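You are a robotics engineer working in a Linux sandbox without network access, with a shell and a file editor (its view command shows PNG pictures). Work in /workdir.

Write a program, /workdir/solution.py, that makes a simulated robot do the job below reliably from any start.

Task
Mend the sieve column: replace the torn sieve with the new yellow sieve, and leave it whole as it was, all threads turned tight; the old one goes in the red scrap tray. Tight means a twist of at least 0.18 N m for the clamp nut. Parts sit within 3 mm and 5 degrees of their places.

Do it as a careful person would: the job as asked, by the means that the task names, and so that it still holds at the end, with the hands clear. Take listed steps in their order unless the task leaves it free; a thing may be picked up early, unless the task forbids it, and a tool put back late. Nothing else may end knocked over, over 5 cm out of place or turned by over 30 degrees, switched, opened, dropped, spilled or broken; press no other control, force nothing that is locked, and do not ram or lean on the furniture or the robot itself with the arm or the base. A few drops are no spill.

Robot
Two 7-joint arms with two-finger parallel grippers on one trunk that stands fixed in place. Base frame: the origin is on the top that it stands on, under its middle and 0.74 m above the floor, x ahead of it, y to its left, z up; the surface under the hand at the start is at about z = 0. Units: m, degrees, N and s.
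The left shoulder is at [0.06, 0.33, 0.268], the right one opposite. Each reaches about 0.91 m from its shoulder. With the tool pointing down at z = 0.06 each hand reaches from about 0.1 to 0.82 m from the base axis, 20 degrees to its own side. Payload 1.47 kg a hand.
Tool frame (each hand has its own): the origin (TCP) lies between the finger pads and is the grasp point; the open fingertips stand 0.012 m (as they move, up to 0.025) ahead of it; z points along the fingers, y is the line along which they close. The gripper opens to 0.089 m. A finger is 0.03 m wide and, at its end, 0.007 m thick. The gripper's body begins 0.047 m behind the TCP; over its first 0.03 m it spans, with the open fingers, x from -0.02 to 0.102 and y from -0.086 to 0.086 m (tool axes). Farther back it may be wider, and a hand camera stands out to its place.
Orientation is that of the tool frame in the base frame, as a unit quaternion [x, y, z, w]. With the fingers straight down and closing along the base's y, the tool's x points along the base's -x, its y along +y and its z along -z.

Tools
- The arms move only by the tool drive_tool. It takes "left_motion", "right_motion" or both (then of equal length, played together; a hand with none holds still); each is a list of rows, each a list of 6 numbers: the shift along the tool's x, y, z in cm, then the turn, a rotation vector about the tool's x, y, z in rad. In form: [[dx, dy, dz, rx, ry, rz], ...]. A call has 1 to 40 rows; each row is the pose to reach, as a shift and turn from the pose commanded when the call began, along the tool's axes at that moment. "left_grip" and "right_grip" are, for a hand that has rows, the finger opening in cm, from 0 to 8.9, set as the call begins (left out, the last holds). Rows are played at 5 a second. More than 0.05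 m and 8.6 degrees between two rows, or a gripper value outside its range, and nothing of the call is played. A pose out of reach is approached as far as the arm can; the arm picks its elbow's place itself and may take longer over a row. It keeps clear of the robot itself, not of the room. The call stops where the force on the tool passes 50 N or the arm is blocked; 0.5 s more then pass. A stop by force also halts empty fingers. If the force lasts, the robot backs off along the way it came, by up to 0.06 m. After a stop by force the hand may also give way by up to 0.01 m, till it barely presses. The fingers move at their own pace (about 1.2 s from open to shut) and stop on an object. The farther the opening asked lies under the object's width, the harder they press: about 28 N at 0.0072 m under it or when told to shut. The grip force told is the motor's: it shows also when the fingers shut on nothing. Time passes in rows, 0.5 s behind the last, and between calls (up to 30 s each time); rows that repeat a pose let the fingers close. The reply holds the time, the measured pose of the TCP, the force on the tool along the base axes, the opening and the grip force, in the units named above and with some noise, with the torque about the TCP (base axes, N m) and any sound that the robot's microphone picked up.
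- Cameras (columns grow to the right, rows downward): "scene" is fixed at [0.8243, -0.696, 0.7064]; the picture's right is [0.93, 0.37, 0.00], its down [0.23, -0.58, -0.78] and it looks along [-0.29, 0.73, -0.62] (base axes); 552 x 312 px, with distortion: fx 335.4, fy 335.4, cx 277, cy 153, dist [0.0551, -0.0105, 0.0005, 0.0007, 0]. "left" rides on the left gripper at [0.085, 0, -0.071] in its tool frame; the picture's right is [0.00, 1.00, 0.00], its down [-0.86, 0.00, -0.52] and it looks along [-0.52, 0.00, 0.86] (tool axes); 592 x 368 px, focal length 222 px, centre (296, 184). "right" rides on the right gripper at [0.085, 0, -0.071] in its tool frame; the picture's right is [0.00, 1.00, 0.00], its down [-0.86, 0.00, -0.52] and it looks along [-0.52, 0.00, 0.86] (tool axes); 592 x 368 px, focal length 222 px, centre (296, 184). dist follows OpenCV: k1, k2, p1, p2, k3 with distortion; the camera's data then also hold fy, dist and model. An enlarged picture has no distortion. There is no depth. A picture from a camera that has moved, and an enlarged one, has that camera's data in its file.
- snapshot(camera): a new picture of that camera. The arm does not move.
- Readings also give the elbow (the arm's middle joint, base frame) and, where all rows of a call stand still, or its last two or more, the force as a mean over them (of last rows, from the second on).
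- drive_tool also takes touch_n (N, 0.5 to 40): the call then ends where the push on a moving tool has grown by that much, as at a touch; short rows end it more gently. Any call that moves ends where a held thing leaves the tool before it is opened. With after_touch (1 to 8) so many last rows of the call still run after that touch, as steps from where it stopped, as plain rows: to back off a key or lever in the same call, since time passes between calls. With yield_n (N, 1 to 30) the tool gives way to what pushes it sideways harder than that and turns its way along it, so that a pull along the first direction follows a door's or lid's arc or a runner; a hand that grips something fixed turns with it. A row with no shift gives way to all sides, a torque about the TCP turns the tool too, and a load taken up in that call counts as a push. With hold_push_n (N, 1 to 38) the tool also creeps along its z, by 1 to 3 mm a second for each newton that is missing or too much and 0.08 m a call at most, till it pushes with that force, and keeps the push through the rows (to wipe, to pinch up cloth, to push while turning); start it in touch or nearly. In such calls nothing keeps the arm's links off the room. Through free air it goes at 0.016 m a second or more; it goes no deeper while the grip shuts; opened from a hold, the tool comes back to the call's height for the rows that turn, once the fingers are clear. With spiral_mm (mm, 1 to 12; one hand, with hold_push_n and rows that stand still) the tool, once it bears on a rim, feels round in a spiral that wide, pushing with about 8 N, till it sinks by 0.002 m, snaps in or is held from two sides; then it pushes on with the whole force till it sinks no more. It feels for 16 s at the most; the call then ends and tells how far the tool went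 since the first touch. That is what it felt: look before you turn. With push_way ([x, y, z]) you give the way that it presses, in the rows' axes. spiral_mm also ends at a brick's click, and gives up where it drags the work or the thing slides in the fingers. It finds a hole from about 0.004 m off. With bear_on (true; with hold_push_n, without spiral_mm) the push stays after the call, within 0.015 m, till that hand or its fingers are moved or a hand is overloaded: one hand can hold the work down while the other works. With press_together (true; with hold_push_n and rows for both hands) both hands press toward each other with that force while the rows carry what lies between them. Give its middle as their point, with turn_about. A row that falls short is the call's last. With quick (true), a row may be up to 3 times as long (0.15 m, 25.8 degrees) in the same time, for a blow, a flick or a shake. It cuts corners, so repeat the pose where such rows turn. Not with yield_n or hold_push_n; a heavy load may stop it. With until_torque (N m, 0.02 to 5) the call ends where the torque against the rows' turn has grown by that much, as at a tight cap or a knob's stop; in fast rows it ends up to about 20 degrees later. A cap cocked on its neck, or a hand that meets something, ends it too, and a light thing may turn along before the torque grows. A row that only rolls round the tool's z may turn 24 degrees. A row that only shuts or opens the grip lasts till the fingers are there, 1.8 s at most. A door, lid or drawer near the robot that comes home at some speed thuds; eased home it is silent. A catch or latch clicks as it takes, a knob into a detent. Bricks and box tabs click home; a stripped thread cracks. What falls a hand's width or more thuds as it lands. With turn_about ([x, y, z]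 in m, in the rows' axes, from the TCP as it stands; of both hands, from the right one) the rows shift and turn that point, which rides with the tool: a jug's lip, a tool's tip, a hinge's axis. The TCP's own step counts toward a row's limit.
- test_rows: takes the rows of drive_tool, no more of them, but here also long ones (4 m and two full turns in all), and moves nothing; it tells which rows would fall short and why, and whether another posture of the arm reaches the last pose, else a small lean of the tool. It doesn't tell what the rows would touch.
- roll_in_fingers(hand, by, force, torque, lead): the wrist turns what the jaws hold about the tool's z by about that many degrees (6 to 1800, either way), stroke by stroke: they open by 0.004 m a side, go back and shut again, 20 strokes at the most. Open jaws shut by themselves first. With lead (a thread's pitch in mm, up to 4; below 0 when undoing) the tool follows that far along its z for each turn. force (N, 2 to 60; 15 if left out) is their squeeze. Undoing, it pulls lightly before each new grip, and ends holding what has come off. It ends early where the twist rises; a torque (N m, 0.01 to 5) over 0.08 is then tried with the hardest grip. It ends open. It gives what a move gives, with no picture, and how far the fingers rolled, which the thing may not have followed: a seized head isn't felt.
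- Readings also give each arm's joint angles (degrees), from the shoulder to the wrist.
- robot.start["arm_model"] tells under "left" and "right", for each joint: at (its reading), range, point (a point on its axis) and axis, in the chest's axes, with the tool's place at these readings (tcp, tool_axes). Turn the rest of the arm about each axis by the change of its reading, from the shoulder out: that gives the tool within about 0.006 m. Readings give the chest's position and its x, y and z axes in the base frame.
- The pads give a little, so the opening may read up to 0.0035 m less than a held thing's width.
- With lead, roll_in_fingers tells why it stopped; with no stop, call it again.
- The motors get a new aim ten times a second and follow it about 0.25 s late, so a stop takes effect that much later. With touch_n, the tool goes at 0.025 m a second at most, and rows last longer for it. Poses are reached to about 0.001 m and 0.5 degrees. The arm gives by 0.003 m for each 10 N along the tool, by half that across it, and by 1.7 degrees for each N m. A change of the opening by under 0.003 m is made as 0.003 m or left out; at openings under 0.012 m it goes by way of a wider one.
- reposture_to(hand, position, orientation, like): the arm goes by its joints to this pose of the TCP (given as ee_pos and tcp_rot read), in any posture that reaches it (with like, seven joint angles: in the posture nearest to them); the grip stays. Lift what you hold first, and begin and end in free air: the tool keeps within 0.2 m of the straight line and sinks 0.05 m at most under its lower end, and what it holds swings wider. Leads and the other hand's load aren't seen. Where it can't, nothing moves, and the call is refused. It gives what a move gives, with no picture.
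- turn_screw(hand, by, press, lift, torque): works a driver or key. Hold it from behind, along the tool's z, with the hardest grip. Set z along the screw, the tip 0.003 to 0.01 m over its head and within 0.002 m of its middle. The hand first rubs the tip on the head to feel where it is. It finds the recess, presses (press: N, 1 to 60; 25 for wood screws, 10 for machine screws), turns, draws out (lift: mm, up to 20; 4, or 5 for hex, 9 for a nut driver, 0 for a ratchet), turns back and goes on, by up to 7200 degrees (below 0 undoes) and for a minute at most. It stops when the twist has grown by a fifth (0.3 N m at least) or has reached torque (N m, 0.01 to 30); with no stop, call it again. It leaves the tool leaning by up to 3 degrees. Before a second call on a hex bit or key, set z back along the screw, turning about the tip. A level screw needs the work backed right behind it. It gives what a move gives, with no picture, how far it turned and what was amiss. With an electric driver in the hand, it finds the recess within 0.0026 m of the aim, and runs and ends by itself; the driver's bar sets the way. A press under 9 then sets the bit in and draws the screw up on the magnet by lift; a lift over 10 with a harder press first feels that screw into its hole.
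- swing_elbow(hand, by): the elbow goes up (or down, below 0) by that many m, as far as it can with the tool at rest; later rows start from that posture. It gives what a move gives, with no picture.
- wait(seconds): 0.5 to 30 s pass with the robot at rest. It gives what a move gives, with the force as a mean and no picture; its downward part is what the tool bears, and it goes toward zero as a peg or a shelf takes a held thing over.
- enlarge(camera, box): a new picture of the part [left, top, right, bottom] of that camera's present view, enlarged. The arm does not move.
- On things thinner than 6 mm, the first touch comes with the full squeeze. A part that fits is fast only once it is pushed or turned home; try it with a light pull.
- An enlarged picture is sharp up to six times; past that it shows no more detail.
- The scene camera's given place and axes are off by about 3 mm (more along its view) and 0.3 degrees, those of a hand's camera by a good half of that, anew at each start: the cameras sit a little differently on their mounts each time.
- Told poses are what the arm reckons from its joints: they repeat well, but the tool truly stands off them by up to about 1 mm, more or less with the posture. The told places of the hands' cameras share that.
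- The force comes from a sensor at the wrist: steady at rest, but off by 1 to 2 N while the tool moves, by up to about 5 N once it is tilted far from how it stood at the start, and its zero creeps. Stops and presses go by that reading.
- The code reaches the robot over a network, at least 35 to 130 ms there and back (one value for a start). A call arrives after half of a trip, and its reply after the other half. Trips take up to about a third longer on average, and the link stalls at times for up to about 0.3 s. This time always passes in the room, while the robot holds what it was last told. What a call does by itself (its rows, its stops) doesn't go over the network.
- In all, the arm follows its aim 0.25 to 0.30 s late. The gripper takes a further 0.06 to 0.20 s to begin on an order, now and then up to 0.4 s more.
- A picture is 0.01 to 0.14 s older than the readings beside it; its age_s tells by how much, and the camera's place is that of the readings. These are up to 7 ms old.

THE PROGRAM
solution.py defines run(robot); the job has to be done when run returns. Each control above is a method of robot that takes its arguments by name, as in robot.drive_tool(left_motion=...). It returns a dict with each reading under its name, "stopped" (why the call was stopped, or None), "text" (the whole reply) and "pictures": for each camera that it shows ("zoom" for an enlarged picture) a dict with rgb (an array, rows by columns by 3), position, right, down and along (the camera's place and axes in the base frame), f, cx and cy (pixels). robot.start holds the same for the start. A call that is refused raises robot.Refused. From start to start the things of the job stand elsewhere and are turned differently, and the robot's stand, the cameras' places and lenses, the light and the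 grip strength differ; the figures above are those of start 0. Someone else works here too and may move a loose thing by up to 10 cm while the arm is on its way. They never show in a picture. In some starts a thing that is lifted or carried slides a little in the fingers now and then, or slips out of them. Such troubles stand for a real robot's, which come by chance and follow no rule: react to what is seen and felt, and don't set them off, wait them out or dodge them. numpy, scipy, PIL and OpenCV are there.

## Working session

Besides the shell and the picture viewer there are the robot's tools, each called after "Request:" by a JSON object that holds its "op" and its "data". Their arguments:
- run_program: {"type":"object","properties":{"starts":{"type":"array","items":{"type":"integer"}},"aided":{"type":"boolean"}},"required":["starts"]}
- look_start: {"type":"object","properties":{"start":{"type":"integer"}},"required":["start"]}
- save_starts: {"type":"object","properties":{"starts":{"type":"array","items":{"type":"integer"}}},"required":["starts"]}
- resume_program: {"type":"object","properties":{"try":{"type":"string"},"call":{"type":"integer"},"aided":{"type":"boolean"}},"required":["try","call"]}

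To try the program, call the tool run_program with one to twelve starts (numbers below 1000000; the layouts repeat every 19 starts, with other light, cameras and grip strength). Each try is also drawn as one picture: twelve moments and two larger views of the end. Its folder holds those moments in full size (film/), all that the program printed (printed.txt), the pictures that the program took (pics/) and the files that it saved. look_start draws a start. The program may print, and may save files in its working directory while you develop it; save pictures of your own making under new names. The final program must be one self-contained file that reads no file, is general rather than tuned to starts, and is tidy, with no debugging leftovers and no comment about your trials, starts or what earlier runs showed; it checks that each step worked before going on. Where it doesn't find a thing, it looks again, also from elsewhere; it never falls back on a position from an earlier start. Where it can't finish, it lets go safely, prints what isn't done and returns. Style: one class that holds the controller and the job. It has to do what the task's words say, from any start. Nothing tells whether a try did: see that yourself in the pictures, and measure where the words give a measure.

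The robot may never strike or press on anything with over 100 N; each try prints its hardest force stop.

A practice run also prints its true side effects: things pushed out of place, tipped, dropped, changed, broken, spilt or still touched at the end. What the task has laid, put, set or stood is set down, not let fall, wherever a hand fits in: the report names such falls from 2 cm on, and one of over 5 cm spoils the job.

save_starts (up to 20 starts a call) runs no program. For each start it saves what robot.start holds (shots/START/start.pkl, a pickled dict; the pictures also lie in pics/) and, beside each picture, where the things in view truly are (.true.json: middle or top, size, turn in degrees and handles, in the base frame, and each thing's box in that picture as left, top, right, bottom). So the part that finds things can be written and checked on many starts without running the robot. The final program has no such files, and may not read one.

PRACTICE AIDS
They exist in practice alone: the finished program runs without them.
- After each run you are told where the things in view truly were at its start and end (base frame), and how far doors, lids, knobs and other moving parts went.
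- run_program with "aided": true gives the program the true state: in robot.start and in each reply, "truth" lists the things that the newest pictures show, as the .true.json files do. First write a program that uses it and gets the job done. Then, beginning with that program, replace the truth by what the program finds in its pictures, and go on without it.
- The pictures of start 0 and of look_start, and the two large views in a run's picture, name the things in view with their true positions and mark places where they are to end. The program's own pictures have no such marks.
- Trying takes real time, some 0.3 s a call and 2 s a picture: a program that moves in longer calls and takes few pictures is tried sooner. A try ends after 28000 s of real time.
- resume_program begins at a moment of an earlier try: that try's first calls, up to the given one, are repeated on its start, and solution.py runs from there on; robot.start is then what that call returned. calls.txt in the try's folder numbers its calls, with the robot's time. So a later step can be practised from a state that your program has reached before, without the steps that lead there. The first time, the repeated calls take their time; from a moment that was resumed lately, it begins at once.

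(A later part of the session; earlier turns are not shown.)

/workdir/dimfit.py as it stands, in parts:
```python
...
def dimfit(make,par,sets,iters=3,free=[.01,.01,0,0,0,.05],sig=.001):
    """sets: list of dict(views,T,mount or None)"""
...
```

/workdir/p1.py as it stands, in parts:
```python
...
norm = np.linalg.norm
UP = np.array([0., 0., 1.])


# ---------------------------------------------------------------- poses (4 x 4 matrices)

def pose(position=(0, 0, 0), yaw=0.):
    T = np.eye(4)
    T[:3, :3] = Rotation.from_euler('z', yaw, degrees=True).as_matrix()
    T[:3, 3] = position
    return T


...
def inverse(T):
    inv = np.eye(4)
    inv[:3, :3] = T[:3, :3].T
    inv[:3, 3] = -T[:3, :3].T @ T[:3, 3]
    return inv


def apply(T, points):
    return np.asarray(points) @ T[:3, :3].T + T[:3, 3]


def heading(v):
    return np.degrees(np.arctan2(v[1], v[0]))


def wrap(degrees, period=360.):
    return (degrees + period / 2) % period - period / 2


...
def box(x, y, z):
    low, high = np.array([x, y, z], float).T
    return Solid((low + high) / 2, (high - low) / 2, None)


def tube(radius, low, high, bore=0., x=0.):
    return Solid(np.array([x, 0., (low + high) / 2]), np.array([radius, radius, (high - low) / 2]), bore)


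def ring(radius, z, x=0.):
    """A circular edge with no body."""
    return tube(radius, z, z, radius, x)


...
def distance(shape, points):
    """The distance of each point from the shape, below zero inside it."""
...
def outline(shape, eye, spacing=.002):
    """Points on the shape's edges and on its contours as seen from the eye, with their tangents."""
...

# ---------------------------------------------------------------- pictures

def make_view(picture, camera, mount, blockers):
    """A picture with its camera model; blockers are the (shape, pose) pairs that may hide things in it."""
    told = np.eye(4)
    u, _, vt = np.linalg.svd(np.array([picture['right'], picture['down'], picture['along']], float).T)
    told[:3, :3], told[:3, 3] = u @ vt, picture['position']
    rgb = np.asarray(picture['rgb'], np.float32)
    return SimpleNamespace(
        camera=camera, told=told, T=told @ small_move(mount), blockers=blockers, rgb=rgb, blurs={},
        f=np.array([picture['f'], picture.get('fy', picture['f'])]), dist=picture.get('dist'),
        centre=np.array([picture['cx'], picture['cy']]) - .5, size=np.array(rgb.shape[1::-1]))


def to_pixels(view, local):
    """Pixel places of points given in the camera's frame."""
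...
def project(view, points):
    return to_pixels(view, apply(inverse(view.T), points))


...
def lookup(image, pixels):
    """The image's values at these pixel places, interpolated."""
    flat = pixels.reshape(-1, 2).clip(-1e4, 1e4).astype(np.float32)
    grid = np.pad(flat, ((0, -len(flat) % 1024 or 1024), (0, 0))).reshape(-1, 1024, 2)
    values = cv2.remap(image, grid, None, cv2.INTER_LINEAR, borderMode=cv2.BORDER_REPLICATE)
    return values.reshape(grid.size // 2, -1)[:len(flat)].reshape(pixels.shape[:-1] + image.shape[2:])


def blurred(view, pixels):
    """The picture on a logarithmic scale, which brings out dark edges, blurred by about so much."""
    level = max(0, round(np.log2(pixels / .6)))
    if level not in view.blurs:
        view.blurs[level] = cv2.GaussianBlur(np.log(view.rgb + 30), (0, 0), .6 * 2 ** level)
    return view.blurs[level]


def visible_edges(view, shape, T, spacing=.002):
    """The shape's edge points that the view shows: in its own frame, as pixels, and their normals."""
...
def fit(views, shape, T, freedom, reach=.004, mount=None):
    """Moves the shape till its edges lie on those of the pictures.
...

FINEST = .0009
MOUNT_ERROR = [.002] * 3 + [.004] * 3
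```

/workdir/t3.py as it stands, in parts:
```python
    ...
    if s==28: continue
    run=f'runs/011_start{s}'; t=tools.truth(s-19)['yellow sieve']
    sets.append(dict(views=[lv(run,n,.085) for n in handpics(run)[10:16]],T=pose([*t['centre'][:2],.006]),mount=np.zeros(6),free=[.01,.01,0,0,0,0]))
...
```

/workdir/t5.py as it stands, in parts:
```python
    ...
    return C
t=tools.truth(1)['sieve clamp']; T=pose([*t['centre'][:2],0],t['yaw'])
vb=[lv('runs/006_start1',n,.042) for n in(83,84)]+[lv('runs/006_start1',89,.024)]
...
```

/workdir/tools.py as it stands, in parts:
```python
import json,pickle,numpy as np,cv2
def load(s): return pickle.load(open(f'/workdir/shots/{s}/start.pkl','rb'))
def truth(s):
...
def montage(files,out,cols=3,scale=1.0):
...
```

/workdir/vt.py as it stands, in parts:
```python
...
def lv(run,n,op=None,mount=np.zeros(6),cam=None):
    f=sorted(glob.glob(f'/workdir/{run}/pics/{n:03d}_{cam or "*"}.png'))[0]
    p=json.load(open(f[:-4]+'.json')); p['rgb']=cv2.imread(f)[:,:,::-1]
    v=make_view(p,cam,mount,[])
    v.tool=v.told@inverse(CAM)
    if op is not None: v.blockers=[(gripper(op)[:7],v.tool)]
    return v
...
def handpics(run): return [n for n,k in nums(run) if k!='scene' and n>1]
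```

View /workdir/v/m1.png

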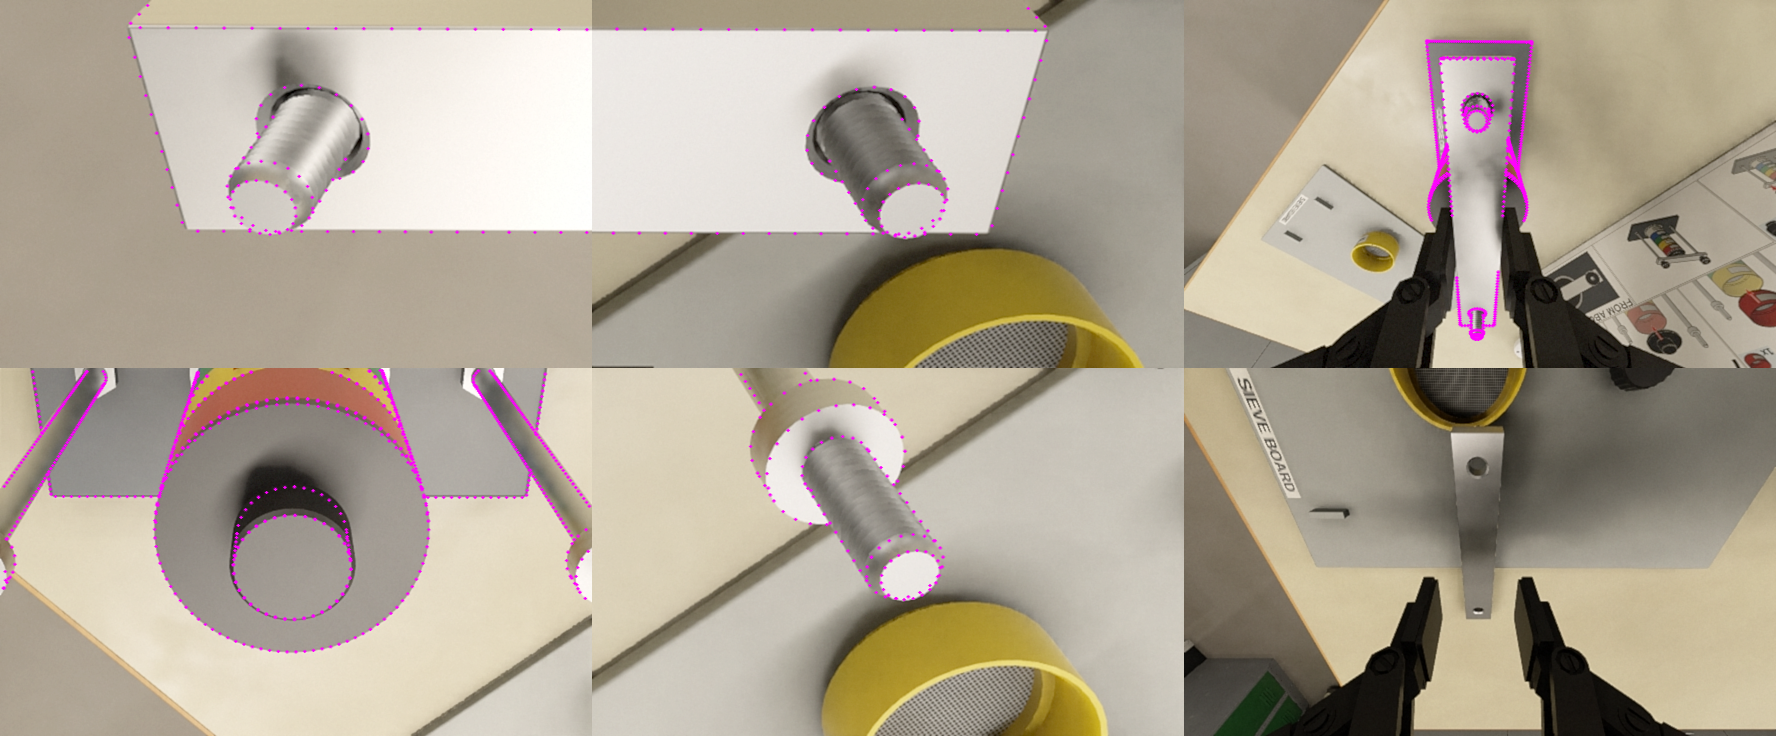

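```bash
cd /workdir
python - <<'EOF'
import re
s=open('/workdir/p1.py').read()
s=s.replace('''

FINEST = .0009
MOUNT_ERROR = [.002] * 3 + [.004] * 3
''','''

def edge_support(view, shape, T, shifts, blur):
    """How well the picture's edges, give or take `blur` metres, bear the shape out at each shift from T."""
    bare = SimpleNamespace(**{**vars(view), 'blockers': []})
    points, _, normals = visible_edges(bare, shape, T, .006)
    if len(points) < 10:
        return np.zeros(len(shifts))
    every = len(points) // 70 + 1
    world, normals = apply(T, points[::every]), normals[::every]
    span = max(1., blur * view.f[0] / norm(T[:3, 3] - view.T[:3, 3]))
    pixels = project(view, world + shifts[:, None])
    image = blurred(view, .7 * span)
    across, along = (norm(lookup(image, pixels + span * n) - lookup(image, pixels - span * n), axis=-1)
                     for n in (normals, normals[:, ::-1] * (1, -1)))
    support = np.clip(across - 1.5 * along - .03, 0, None)
    return (support / (support + .12) * (lookup(open_pixels(view), pixels) > .5)).mean(1)


def open_pixels(view):
    """The picture's mask of what no known thing covers."""
    if view.open is None:
        view.open = np.ones(view.size[::-1], np.float32)
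        for shape, T in view.blockers:
            for s in shape:
                local = apply(inverse(view.T) @ T, outline([s._replace(half=s.half + .001)], s.centre, .01)[0])
                if (local[:, 2] > .01).sum() > 3:
                    corners = to_pixels(view, local[local[:, 2] > .01]).clip(-3000, 3000).astype(np.int32)
                    cv2.fillConvexPoly(view.open, cv2.convexHull(corners), 0)
        view.open[[0, -1]] = view.open[:, [0, -1]] = 0
    return view.open


def colour_mask(view, colour):
    if colour not in view.masks:
        r, g, b = np.moveaxis(cv2.GaussianBlur(view.rgb, (0, 0), .8) + 6, 2, 0)
        view.masks[colour] = {'red': (r > 1.7 * g) & (r > 1.7 * b),
                              'yellow': (np.minimum(r, g) > 1.9 * b) & (r < 1.45 * g) & (g < 1.25 * r),
                              'green': (g > 1.4 * r) & (g > 1.15 * b),
                              'blue': (b > 1.6 * r) & (b > 1.15 * g)}[colour].astype(np.float32)
        view.masks[colour][[0, -1]] = view.masks[colour][:, [0, -1]] = 0
    return view.masks[colour]


def colour_share(view, colour, points):
    """The share of the points (last axis but one) that show the colour."""
    return lookup(colour_mask(view, colour), project(view, points)).mean(-1)


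def grid(x, y, step):
    """Points on the table between these limits, as an array of rows (x) by columns (y) by 3."""
    return np.stack(np.meshgrid(np.arange(*x, step), np.arange(*y, step), [0.], indexing='ij'), -1)[:, :, 0]


def circle(radius, z, count=12):
    a = np.linspace(0, 2 * np.pi, count, endpoint=False)
    return np.c_[radius * np.cos(a), radius * np.sin(a), np.full(count, z)]


def column_chance(view, places):
    """How much each place looks like the foot of the column, by the colours of its bands."""
    toward = (view.T[:3, 3] - places) * (1, 1, 0)
    toward /= norm(toward, axis=-1, keepdims=True)
    wall = np.stack([places + .03 * apply(pose(yaw=a), toward) for a in (-55, -25, 0, 25, 55)], -2)
    shares = [colour_share(view, colour, wall + z * UP)
              for colour, z in (('blue', .056), ('green', .08), ('yellow', .104), ('red', .128))]
    return np.mean(shares, 0) * (np.minimum(shares[0], shares[1]) > .05)


def patch_chance(view, colour, places, inner, outer, z):
    """How much each place looks like the middle of a patch of that colour and size."""
    inside = np.vstack([circle(inner * share, z) for share in (.5, 1)])
    return (colour_share(view, colour, places[..., None, :] + inside)
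            - colour_share(view, colour, places[..., None, :] + circle(outer, z, 24)))


def plain_ground(view, places):
    """Which of the places on the table the view shows with nothing on or before them."""
    image = blurred(view, 1.2)
    slope = np.sqrt(sum((cv2.Sobel(image, -1, *way) ** 2).mean(2) for way in ((1, 0), (0, 1)))) / 8
    plain = cv2.erode(((slope < .016) & (open_pixels(view) > .5)).astype(np.uint8), np.ones((3, 3)))
    return (lookup(plain.astype(np.float32), project(view, places)) > .5) \\
        & (norm(places - view.T[:3, 3], axis=-1) < .62)
''')
s=s.replace('''UP = np.array([0., 0., 1.])
''','''UP = np.array([0., 0., 1.])
FINEST = .0009                             # the last search width of an edge fit
MOUNT_ERROR = [.002] * 3 + [.004] * 3      # how far a hand camera may sit off its told pose
''')
s=s.replace("blurs={},","blurs={}, masks={}, open=None,")
s=s.replace('''# ---------------------------------------------------------------- pictures
''','''ROD = .066          # half the distance between the rods
ROD_TIP = .183
BASE = [box((-.09, .09), (-.048, .048), (0, .01)), tube(.035, .01, .014)] \\
    + [tube(.03, z, z + .024) for z in (.02, .044)] + [tube(.03, .068, .092, .0284)] \\
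    + [s for x in (-ROD, ROD) for s in (tube(.0034, .016, .152, x=x), tube(.008, .152, .159, x=x),
                                        tube(.004, .159, .1813, x=x), ring(.003, ROD_TIP, x))]
SIEVE = [tube(.03, .0062, .03, .0284), tube(.026, 0, .0062, .0244)]
COVER = [tube(.028, 0, .005), tube(.0298, .005, .0085), tube(.013, .0085, .022), ring(.012, .023)]
BAR = [box((-.0818, .0818), (-.0119, .0119), (0, .01))] \\
    + [ring(.0056, z, x) for x in (-ROD, ROD) for z in (0, .01)]
NUT = [tube(.008, 0, .009), tube(.0138, .009, .02), ring(.0131, .021), ring(.0042, .021), ring(.0042, 0)]
TRAY = [box((-.07, .07), y, (0, .03)) for y in ((-.07, -.066), (.066, .07))] \\
    + [box(x, (-.07, .07), (0, .03)) for x in ((-.07, -.066), (.066, .07))]


# ---------------------------------------------------------------- pictures
''')
open('/workdir/p1.py','w').write(s)
EOF
cat > t6.py <<'EOF'
from vt import *
import time
def moved(shape,by): return [s._replace(centre=s.centre+by) for s in shape]
COL=BASE+moved(SIEVE,[0,0,.086])+moved(SIEVE,[0,0,.11])+moved(COVER,[0,0,.135])+moved(BAR,[0,0,.159])+moved(NUT,[ROD,0,.169])+moved(NUT,[-ROD,0,.169])
G=grid((.25,.8),(-.6,.6),.005)
def best(M): 
    i=np.unravel_index(M.argmax(),M.shape); far=norm(G-G[i],axis=-1)>.08
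    return G[i],round(float(M[i]),2),round(float(M[far].max()),2)
def sweep(vs,shape,at,yaws,r,blur):
    sh=grid((-r,r+1e-6),(-r,r+1e-6),blur).reshape(-1,3); out=[]
    for y in yaws:
        sc=sum(edge_support(v,shape,pose(at,y),sh,blur) for v in vs)/len(vs); out.append((sc.max(),pose(at+sh[sc.argmax()],y)))
    return max(out,key=lambda o:o[0])
ims=[]
for s in range(31):
    run=f'shots/{s}' if s<19 else f'runs/011_start{s}'; t=tools.truth(s%19); t0=time.time()
    vs=[lv(run,0,cam='scene')]+([lv(run,0,.089,cam=c) for c in('left','right')] if s<19 else [lv(run,n,.089) for n in handpics(run)[:2]])
    c,a,b=best(sum(column_chance(v,G) for v in vs))
    sc,T=sweep(vs,COL,c,range(0,180,4),.012,.004)
    T,q,_=fit(vs[1:],COL,T,[.01,.01,0,0,0,.1],.006)
    o='%d col %.2f/%.2f e0 %2.0f e %.1f %.1f q %.2f'%(s,a,b,norm(c[:2]-t['sieve clamp']['centre'][:2])*1e3,norm(T[:2,3]-t['sieve clamp']['centre'][:2])*1e3,wrap(heading(T[:3,0])-t['sieve clamp']['yaw'],180),q)
    for v in vs: v.blockers=v.blockers+[(COL,T)]; v.open=None
    c,a,b=best(sum(patch_chance(v,'red',G,.055,.11,.02) for v in vs))
    sc,Tt=sweep(vs,TRAY,c,range(0,90,5),.024,.004); Tt,q,_=fit(vs[1:],TRAY,Tt,[.01,.01,0,0,0,.1],.006)
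    tt=t['red scrap tray_top']; o+=' | tray %.2f/%.2f e0 %2.0f e %.1f %.1f q %.2f'%(a,b,norm(c[:2]-tt['top'][:2])*1e3,norm(Tt[:2,3]-tt['top'][:2])*1e3,wrap(heading(Tt[:3,0])-tt['yaw'],90),q)
    y,a,b=best(sum(patch_chance(v,'yellow',G,.027,.05,.025)*(lookup(open_pixels(v),project(v,G+.02*UP))>.5) for v in vs))
    o+=' | yel %.2f/%.2f e %.0f  t %.1f'%(a,b,norm(y[:2]-t['yellow sieve']['centre'][:2])*1e3,time.time()-t0)
    print(o)
    if s>=19:
        G2=grid((.15,.8),(-.6,.6),.004); free=np.zeros(G2.shape[:2],bool); im=np.zeros(G2.shape)
        vv=vs[1:]+[lv(run,n,.089) for n in handpics(run)[2:6:3]]
        for v in vv:
            v.blockers=v.blockers+[(COL,T),(TRAY,Tt),(SIEVE,pose(y+.006*UP))]; v.open=None
            lab=ndimage.label(plain_ground(v,G2))[0]
            seeds=(distance(BASE[:1],apply(inverse(T),G2.reshape(-1,3))).reshape(lab.shape)<.03)|(norm(G2-y,axis=-1)<.06)
            free|=np.isin(lab,[l for l in np.unique(lab[seeds]) if l and (lab[seeds]==l).sum()>40])
        im=np.where((G2[...,1:2]>0),lookup(vs[1].rgb,project(vs[1],G2)),lookup(vs[2].rgb,project(vs[2],G2)))
        im[free]=im[free]*[.5,1,.5]; ims.append(im[::-1,::-1,::-1].astype(np.uint8))
tools.montage(ims,'v/m1.png',3,1.9)
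EOF
python t6.py
```

```text
0 col 1.85/0.00 e0  1 e 0.8 0.0 q 0.80 | tray 2.87/0.79 e0 10 e 3.3 -0.3 q 0.46 | yel 1.95/0.33 e 7  t 3.8
1 col 1.66/0.00 e0  3 e 2.6 1.0 q 0.71 | tray 2.96/1.10 e0  8 e 6.6 -0.2 q 0.46 | yel 1.56/0.29 e 3  t 4.0
2 col 1.56/0.00 e0  1 e 1.9 0.2 q 0.82 | tray 2.88/0.84 e0 16 e 3.8 1.4 q 0.48 | yel 1.81/0.17 e 1  t 3.8
3 col 1.63/0.00 e0  5 e 2.4 0.5 q 0.72 | tray 3.00/0.89 e0  8 e 3.2 0.9 q 0.50 | yel 0.87/0.22 e 5  t 3.8
4 col 1.53/0.00 e0  3 e 1.1 0.9 q 0.57 | tray 2.77/0.66 e0  6 e 2.6 -0.6 q 0.46 | yel 1.66/0.19 e 9  t 3.9
5 col 2.10/0.00 e0  0 e 0.9 0.4 q 0.72 | tray 2.65/0.78 e0 18 e 1.2 2.0 q 0.43 | yel 1.90/0.20 e 4  t 3.9
6 col 1.78/0.00 e0  4 e 3.2 0.1 q 0.71 | tray 3.00/0.91 e0 12 e 0.5 -0.9 q 0.53 | yel 1.71/0.25 e 2  t 3.8
7 col 2.20/0.00 e0  5 e 3.1 0.2 q 0.81 | tray 2.96/0.87 e0  9 e 1.8 0.1 q 0.45 | yel 1.27/0.23 e 4  t 3.8
8 col 1.77/0.00 e0  2 e 0.8 -0.5 q 0.66 | tray 3.00/1.07 e0 11 e 2.5 -0.7 q 0.47 | yel 1.66/0.29 e 2  t 3.8
9 col 1.82/0.00 e0  1 e 0.6 -0.1 q 0.76 | tray 2.96/0.86 e0 14 e 0.6 -0.1 q 0.46 | yel 1.82/0.30 e 6  t 3.8
10 col 1.76/0.00 e0  2 e 1.2 -0.6 q 0.71 | tray 2.96/0.70 e0  7 e 1.0 0.3 q 0.62 | yel 1.58/0.10 e 4  t 3.8
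11 col 1.43/0.00 e0  1 e 2.5 0.4 q 0.59 | tray 3.00/0.84 e0  9 e 6.0 -1.7 q 0.41 | yel 1.85/0.12 e 4  t 3.7
12 col 1.53/0.00 e0  3 e 0.8 0.0 q 0.76 | tray 2.97/0.94 e0 12 e 1.3 -0.6 q 0.44 | yel 1.21/0.17 e 10  t 3.7
13 col 1.06/0.00 e0  1 e 3.8 -0.8 q 0.76 | tray 3.00/0.97 e0 11 e 2.4 -2.1 q 0.48 | yel 1.22/0.28 e 5  t 3.9
14 col 2.03/0.00 e0  2 e 1.5 -0.4 q 0.85 | tray 2.97/0.94 e0 11 e 4.3 1.2 q 0.50 | yel 1.51/0.21 e 3  t 3.9
15 col 1.41/0.00 e0  3 e 0.8 0.4 q 0.78 | tray 3.00/0.94 e0  8 e 3.6 -0.2 q 0.54 | yel 1.63/0.19 e 5  t 3.8
16 col 1.54/0.00 e0  6 e 4.4 -0.8 q 0.63 | tray 2.90/0.88 e0 17 e 9.0 0.4 q 0.46 | yel 1.47/0.25 e 3  t 3.8
17 col 1.76/0.00 e0  3 e 1.8 0.0 q 0.55 | tray 2.92/0.96 e0 13 e 1.8 -3.6 q 0.48 | yel 1.93/0.33 e 4  t 3.8
18 col 1.36/0.00 e0  4 e 0.7 -0.7 q 0.73 | tray 2.75/0.75 e0 16 e 2.0 -0.5 q 0.45 | yel 1.56/0.11 e 9  t 4.0
19 col 2.03/0.00 e0  4 e 1.5 0.5 q 0.76 | tray 2.00/0.72 e0 12 e 3.9 -0.5 q 0.46 | yel 1.01/0.23 e 0  t 4.1
20 col 1.48/0.00 e0  3 e 1.7 -0.5 q 0.60 | tray 2.00/0.59 e0  9 e 1.4 -0.2 q 0.52 | yel 0.70/0.31 e 5  t 3.9
21 col 1.14/0.00 e0  4 e 1.2 0.9 q 0.67 | tray 2.00/0.67 e0 16 e 2.2 0.7 q 0.51 | yel 0.94/0.23 e 11  t 3.7
22 col 0.58/0.00 e0  2 e 1.6 -0.2 q 0.70 | tray 2.49/0.61 e0 13 e 0.7 1.6 q 0.41 | yel 0.87/0.12 e 5  t 3.9
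23 col 1.44/0.00 e0  3 e 1.9 -0.3 q 0.55 | tray 2.00/0.51 e0  6 e 6.2 0.7 q 0.47 | yel 1.60/0.09 e 2  t 4.0
24 col 1.50/0.00 e0  0 e 2.0 -0.5 q 0.66 | tray 2.08/0.65 e0 11 e 3.4 1.0 q 0.36 | yel 0.75/0.20 e 4  t 3.9
25 col 1.65/0.00 e0  3 e 0.5 -0.1 q 0.75 | tray 1.63/0.65 e0 15 e 1.9 -0.2 q 0.50 | yel 0.75/0.10 e 3  t 4.0
26 col 1.96/0.00 e0  0 e 0.7 0.0 q 0.64 | tray 1.69/0.41 e0 17 e 3.0 1.7 q 0.45 | yel 1.12/0.16 e 4  t 4.0
27 col 1.44/0.00 e0  2 e 3.7 -0.5 q 0.57 | tray 1.96/0.56 e0  8 e 5.3 -1.7 q 0.39 | yel 1.09/0.21 e 2  t 3.9
28 col 1.64/0.00 e0  4 e 1.9 0.2 q 0.80 | tray 2.00/0.74 e0 16 e 4.3 0.4 q 0.54 | yel 1.08/0.20 e 17  t 3.8
29 col 1.46/0.00 e0  3 e 0.9 1.1 q 0.56 | tray 1.68/0.67 e0 21 e 2.2 0.9 q 0.41 | yel 1.15/0.05 e 4  t 3.8
30 col 1.34/0.00 e0  1 e 2.7 -0.4 q 0.64 | tray 2.00/0.62 e0 11 e 1.5 -0.5 q 0.51 | yel 1.07/0.21 e 2  t 3.7
```

View /workdir/v/m1.png

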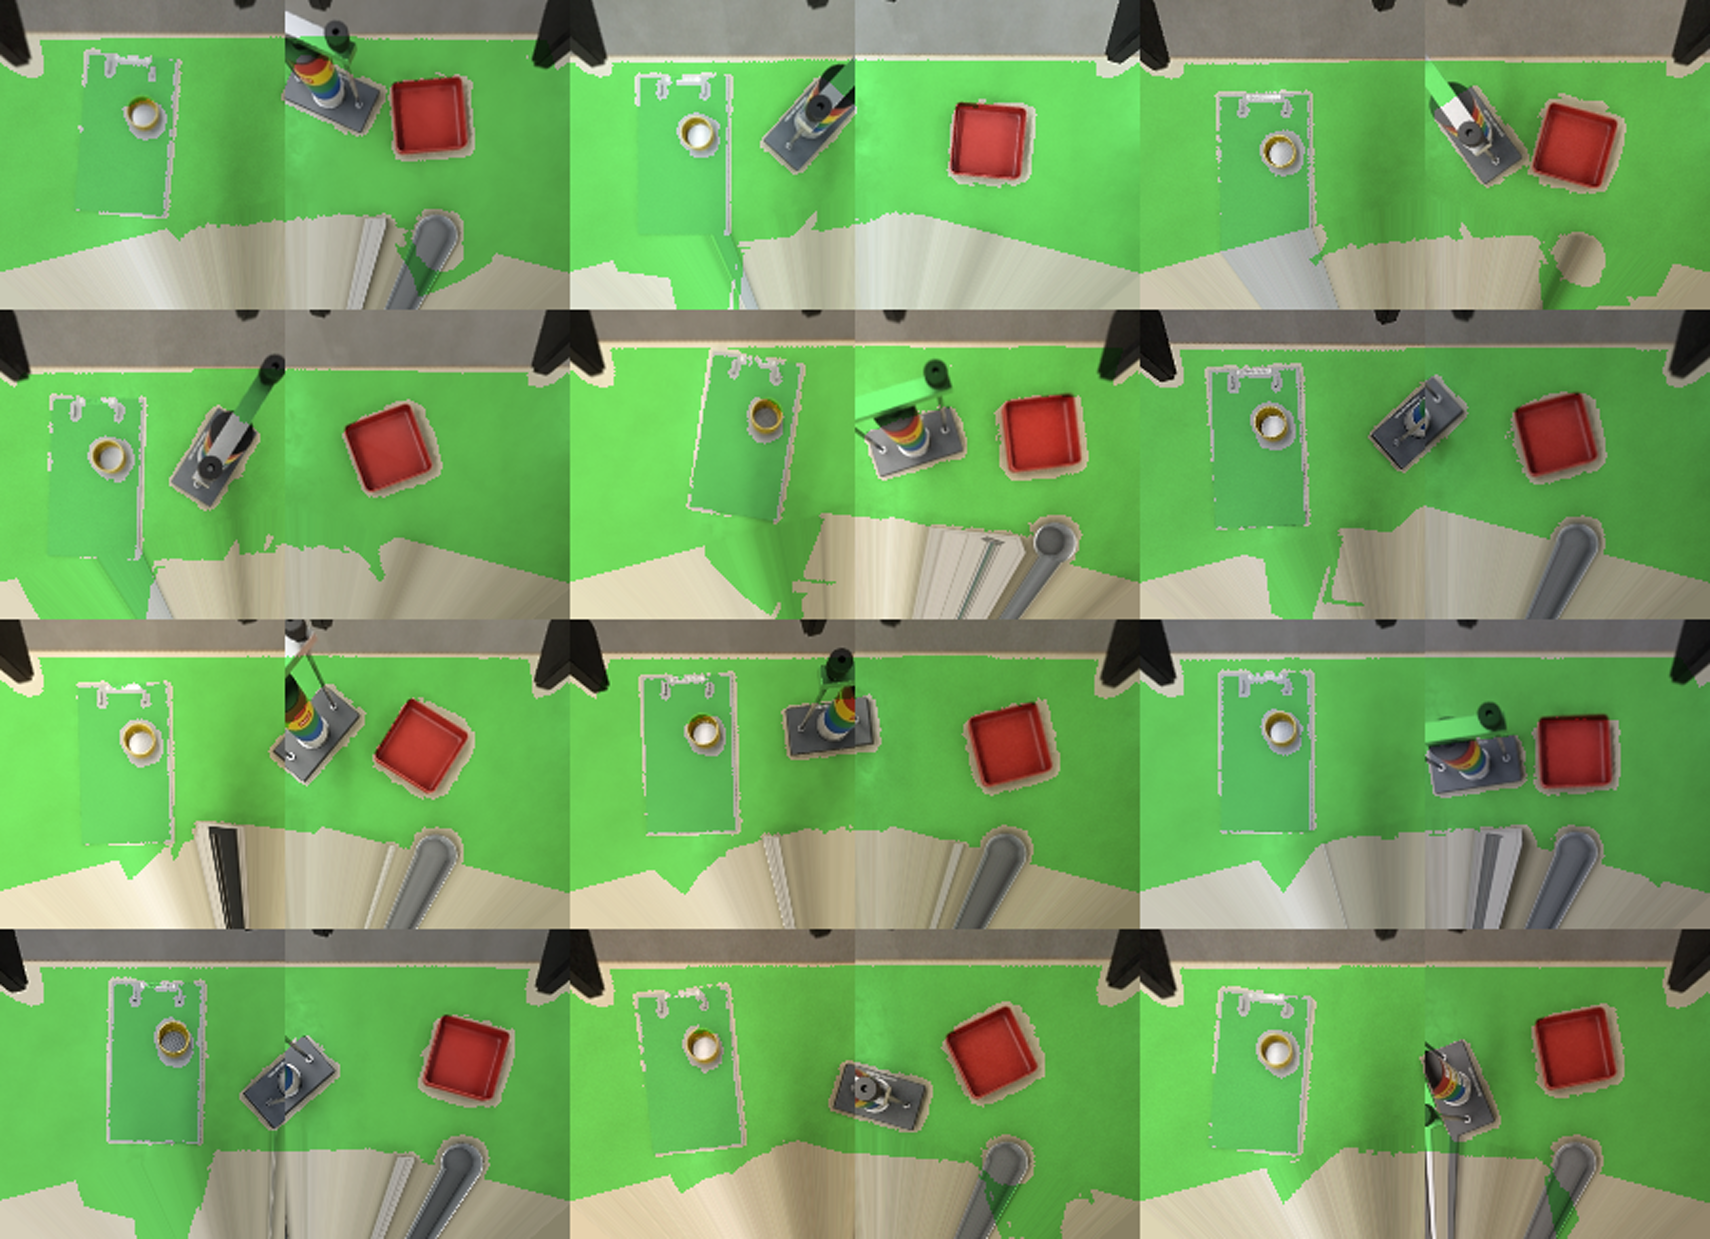

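```bash
cd /workdir && wc -l p1.py && ls
```

```text
408 p1.py
an2.py
core0.py
dimfit.py
e1.py
e2.py
mounts.pkl
p1.py
pics
runs
shots
solution.py
start0
t1.py
t2.py
t3.py
t4.py
t5.py
t6.py
tools.py
v
vt.py
```

```bash
cd /workdir && cat > t7.py <<'EOF'
from vt import *
import pickle
ims=[]
az=np.radians(np.arange(-90,90.1,.5)); zs=np.arange(.030,.0059,-.0004)
for s in (19,20,22,23,25,26):
    run=f'runs/011_start{s}'; t=tools.truth(s-19)['yellow sieve']
    vs=[lv(run,n,.085) for n in handpics(run)[10:16]]
    T,sc,m=fit(vs,SIEVE,pose([*t['centre'][:2],.006],t['yaw']),[.01,.01,0,0,0,0],.004,np.zeros(6))
    P=np.stack([.03*np.sin(az)[None]+0*zs[:,None],-.03*np.cos(az)[None]+0*zs[:,None],zs[:,None]+0*az[None]],-1)
    px=project(vs[3],apply(T,P)); im=lookup(vs[3].rgb,px); mk=lookup(colour_mask(vs[3],'yellow'),px)
    ims.append(np.vstack([im[:,:,::-1],np.dstack([mk*255]*3)]).astype(np.uint8))
    r=mk[22:40].mean(0)<.5; c=np.degrees(az[r&(abs(az)<1)]); print(s,c.min(),c.max(),zs[mk[:,150:210].mean(1)<.5][[0,-1]])
tools.montage(ims,'v/m1.png',3,1.4)
for s in (0,3,7,11,15):
    S=tools.load(s); print([ (k,S[k]) for k in S if 'chest' in k],S['left_ee_pos'],S['right_ee_pos'],S['left_joint angles'][6],S['right_joint angles'][6],S['pictures']['left']['f'],S['pictures']['right']['f'])
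    Tt=np.eye(4); Tt[:3,:3]=Rotation.from_quat(S['left_tcp_rot']).as_matrix(); Tt[:3,3]=S['left_ee_pos']
    print((inverse(Tt)@make_view(S['pictures']['left'],'left',np.zeros(6),[]).told)[:3,2:].T.ravel())
print([j['range'] for j in S['arm_model']['left']['joints']] if 'joints' in S['arm_model']['left'] else S['arm_model']['left'].keys())
EOF
python t7.py; grep -h -i -A3 "test_rows\|fall short\|falls short" runs/*/printed.txt | head -20 | cut -c1-400; grep -h ">>" runs/*/printed.txt | sort | uniq -c | sort -rn | cut -c1-330 | awk 'NR<=8'
```

```text
19 -57.00000000000001 57.00000000000001 [0.0244 0.006 ]
20 -57.00000000000001 57.00000000000001 [0.0248 0.006 ]
22 -57.00000000000001 57.00000000000001 [0.0236 0.006 ]
23 -57.00000000000001 31.0 [0.0232 0.0096]
25 -57.00000000000001 57.00000000000001 [0.0236 0.006 ]
26 -31.5 57.00000000000001 [0.0228 0.01  ]
[('chest position', [0.0001, -0.0, 0.2679]), ('chest axes', [[1.0, -0.0004, 0.0], [0.0004, 1.0, 0.0], [0.0, 0.0, 1.0]])] [0.3677, 0.1356, 0.3928] [0.3315, -0.2081, 0.3534] -142.0 -137.9 221.8 221.8
[-0.5155 -0.0004  0.8569  0.0849  0.0002 -0.0707]
[('chest position', [-0.0, 0.0001, 0.2679]), ('chest axes', [[1.0, 0.0, 0.0], [0.0, 1.0, 0.0], [0.0, 0.0, 1.0]])] [0.2894, 0.2638, 0.4057] [0.3274, -0.3302, 0.3577] -137.8 -144.9 221.8 221.8
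[-0.5181  0.001   0.8553  0.0847  0.0004 -0.0708]
[('chest position', [-0.0, 0.0001, 0.2679]), ('chest axes', [[1.0, -0.0004, 0.0], [0.0004, 1.0, 0.0], [0.0, 0.0, 1.0]])] [0.4117, 0.2128, 0.4156] [0.3624, -0.1485, 0.4018] -139.1 -140.9 221.8 221.8
[-0.518   0.0001  0.8554  0.085   0.0001 -0.0711]
[('chest position', [-0.0002, -0.0002, 0.2678]), ('chest axes', [[1.0, -0.0004, 0.0], [0.0004, 1.0, 0.0], [0.0, 0.0, 1.0]])] [0.3843, 0.0754, 0.4183] [0.3784, -0.2664, 0.3589] -141.8 -139.4 221.8 221.8
[-0.5179  0.      0.8554  0.0852 -0.0003 -0.0705]
[('chest position', [0.0002, -0.0, 0.2679]), ('chest axes', [[1.0, -0.0004, 0.0], [0.0004, 1.0, 0.0], [0.0, 0.0, 1.0]])] [0.3805, 0.0922, 0.4203] [0.3568, -0.2949, 0.3467] -142.1 -138.3 221.8 221.8
[-0.5183 -0.      0.8552  0.0849 -0.0001 -0.0709]
dict_keys(['at', 'range', 'point', 'axis', 'slides', 'tcp', 'tool_axes'])
      6    >> fingers rolled: -360.0 | strokes: 3
      3    >> fingers rolled: 0.0 | strokes: 2 | stopped: the twist at the wrist rose to the torque asked for
      1    >> left joints allow a turn about the tool's z of: [310.0, -70.0] | stopped in row 4 (left hand): the force on the tool changed by as much as was asked; the commanded pose now lies on the row's line, as far along as the tool got
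      1    >> left joints allow a turn about the tool's z of: [180.0, -160.0] | stopped in row 19 (left hand): the torque grew by the amount asked; the commanded pose is now the measured one
      1    >> fingers rolled: 62.0 | strokes: 3 | stopped: the twist at the wrist rose to the torque asked for
      1    >> fingers rolled: -260.0 | strokes: 2 | stopped: it has come off its thread and is still held
```

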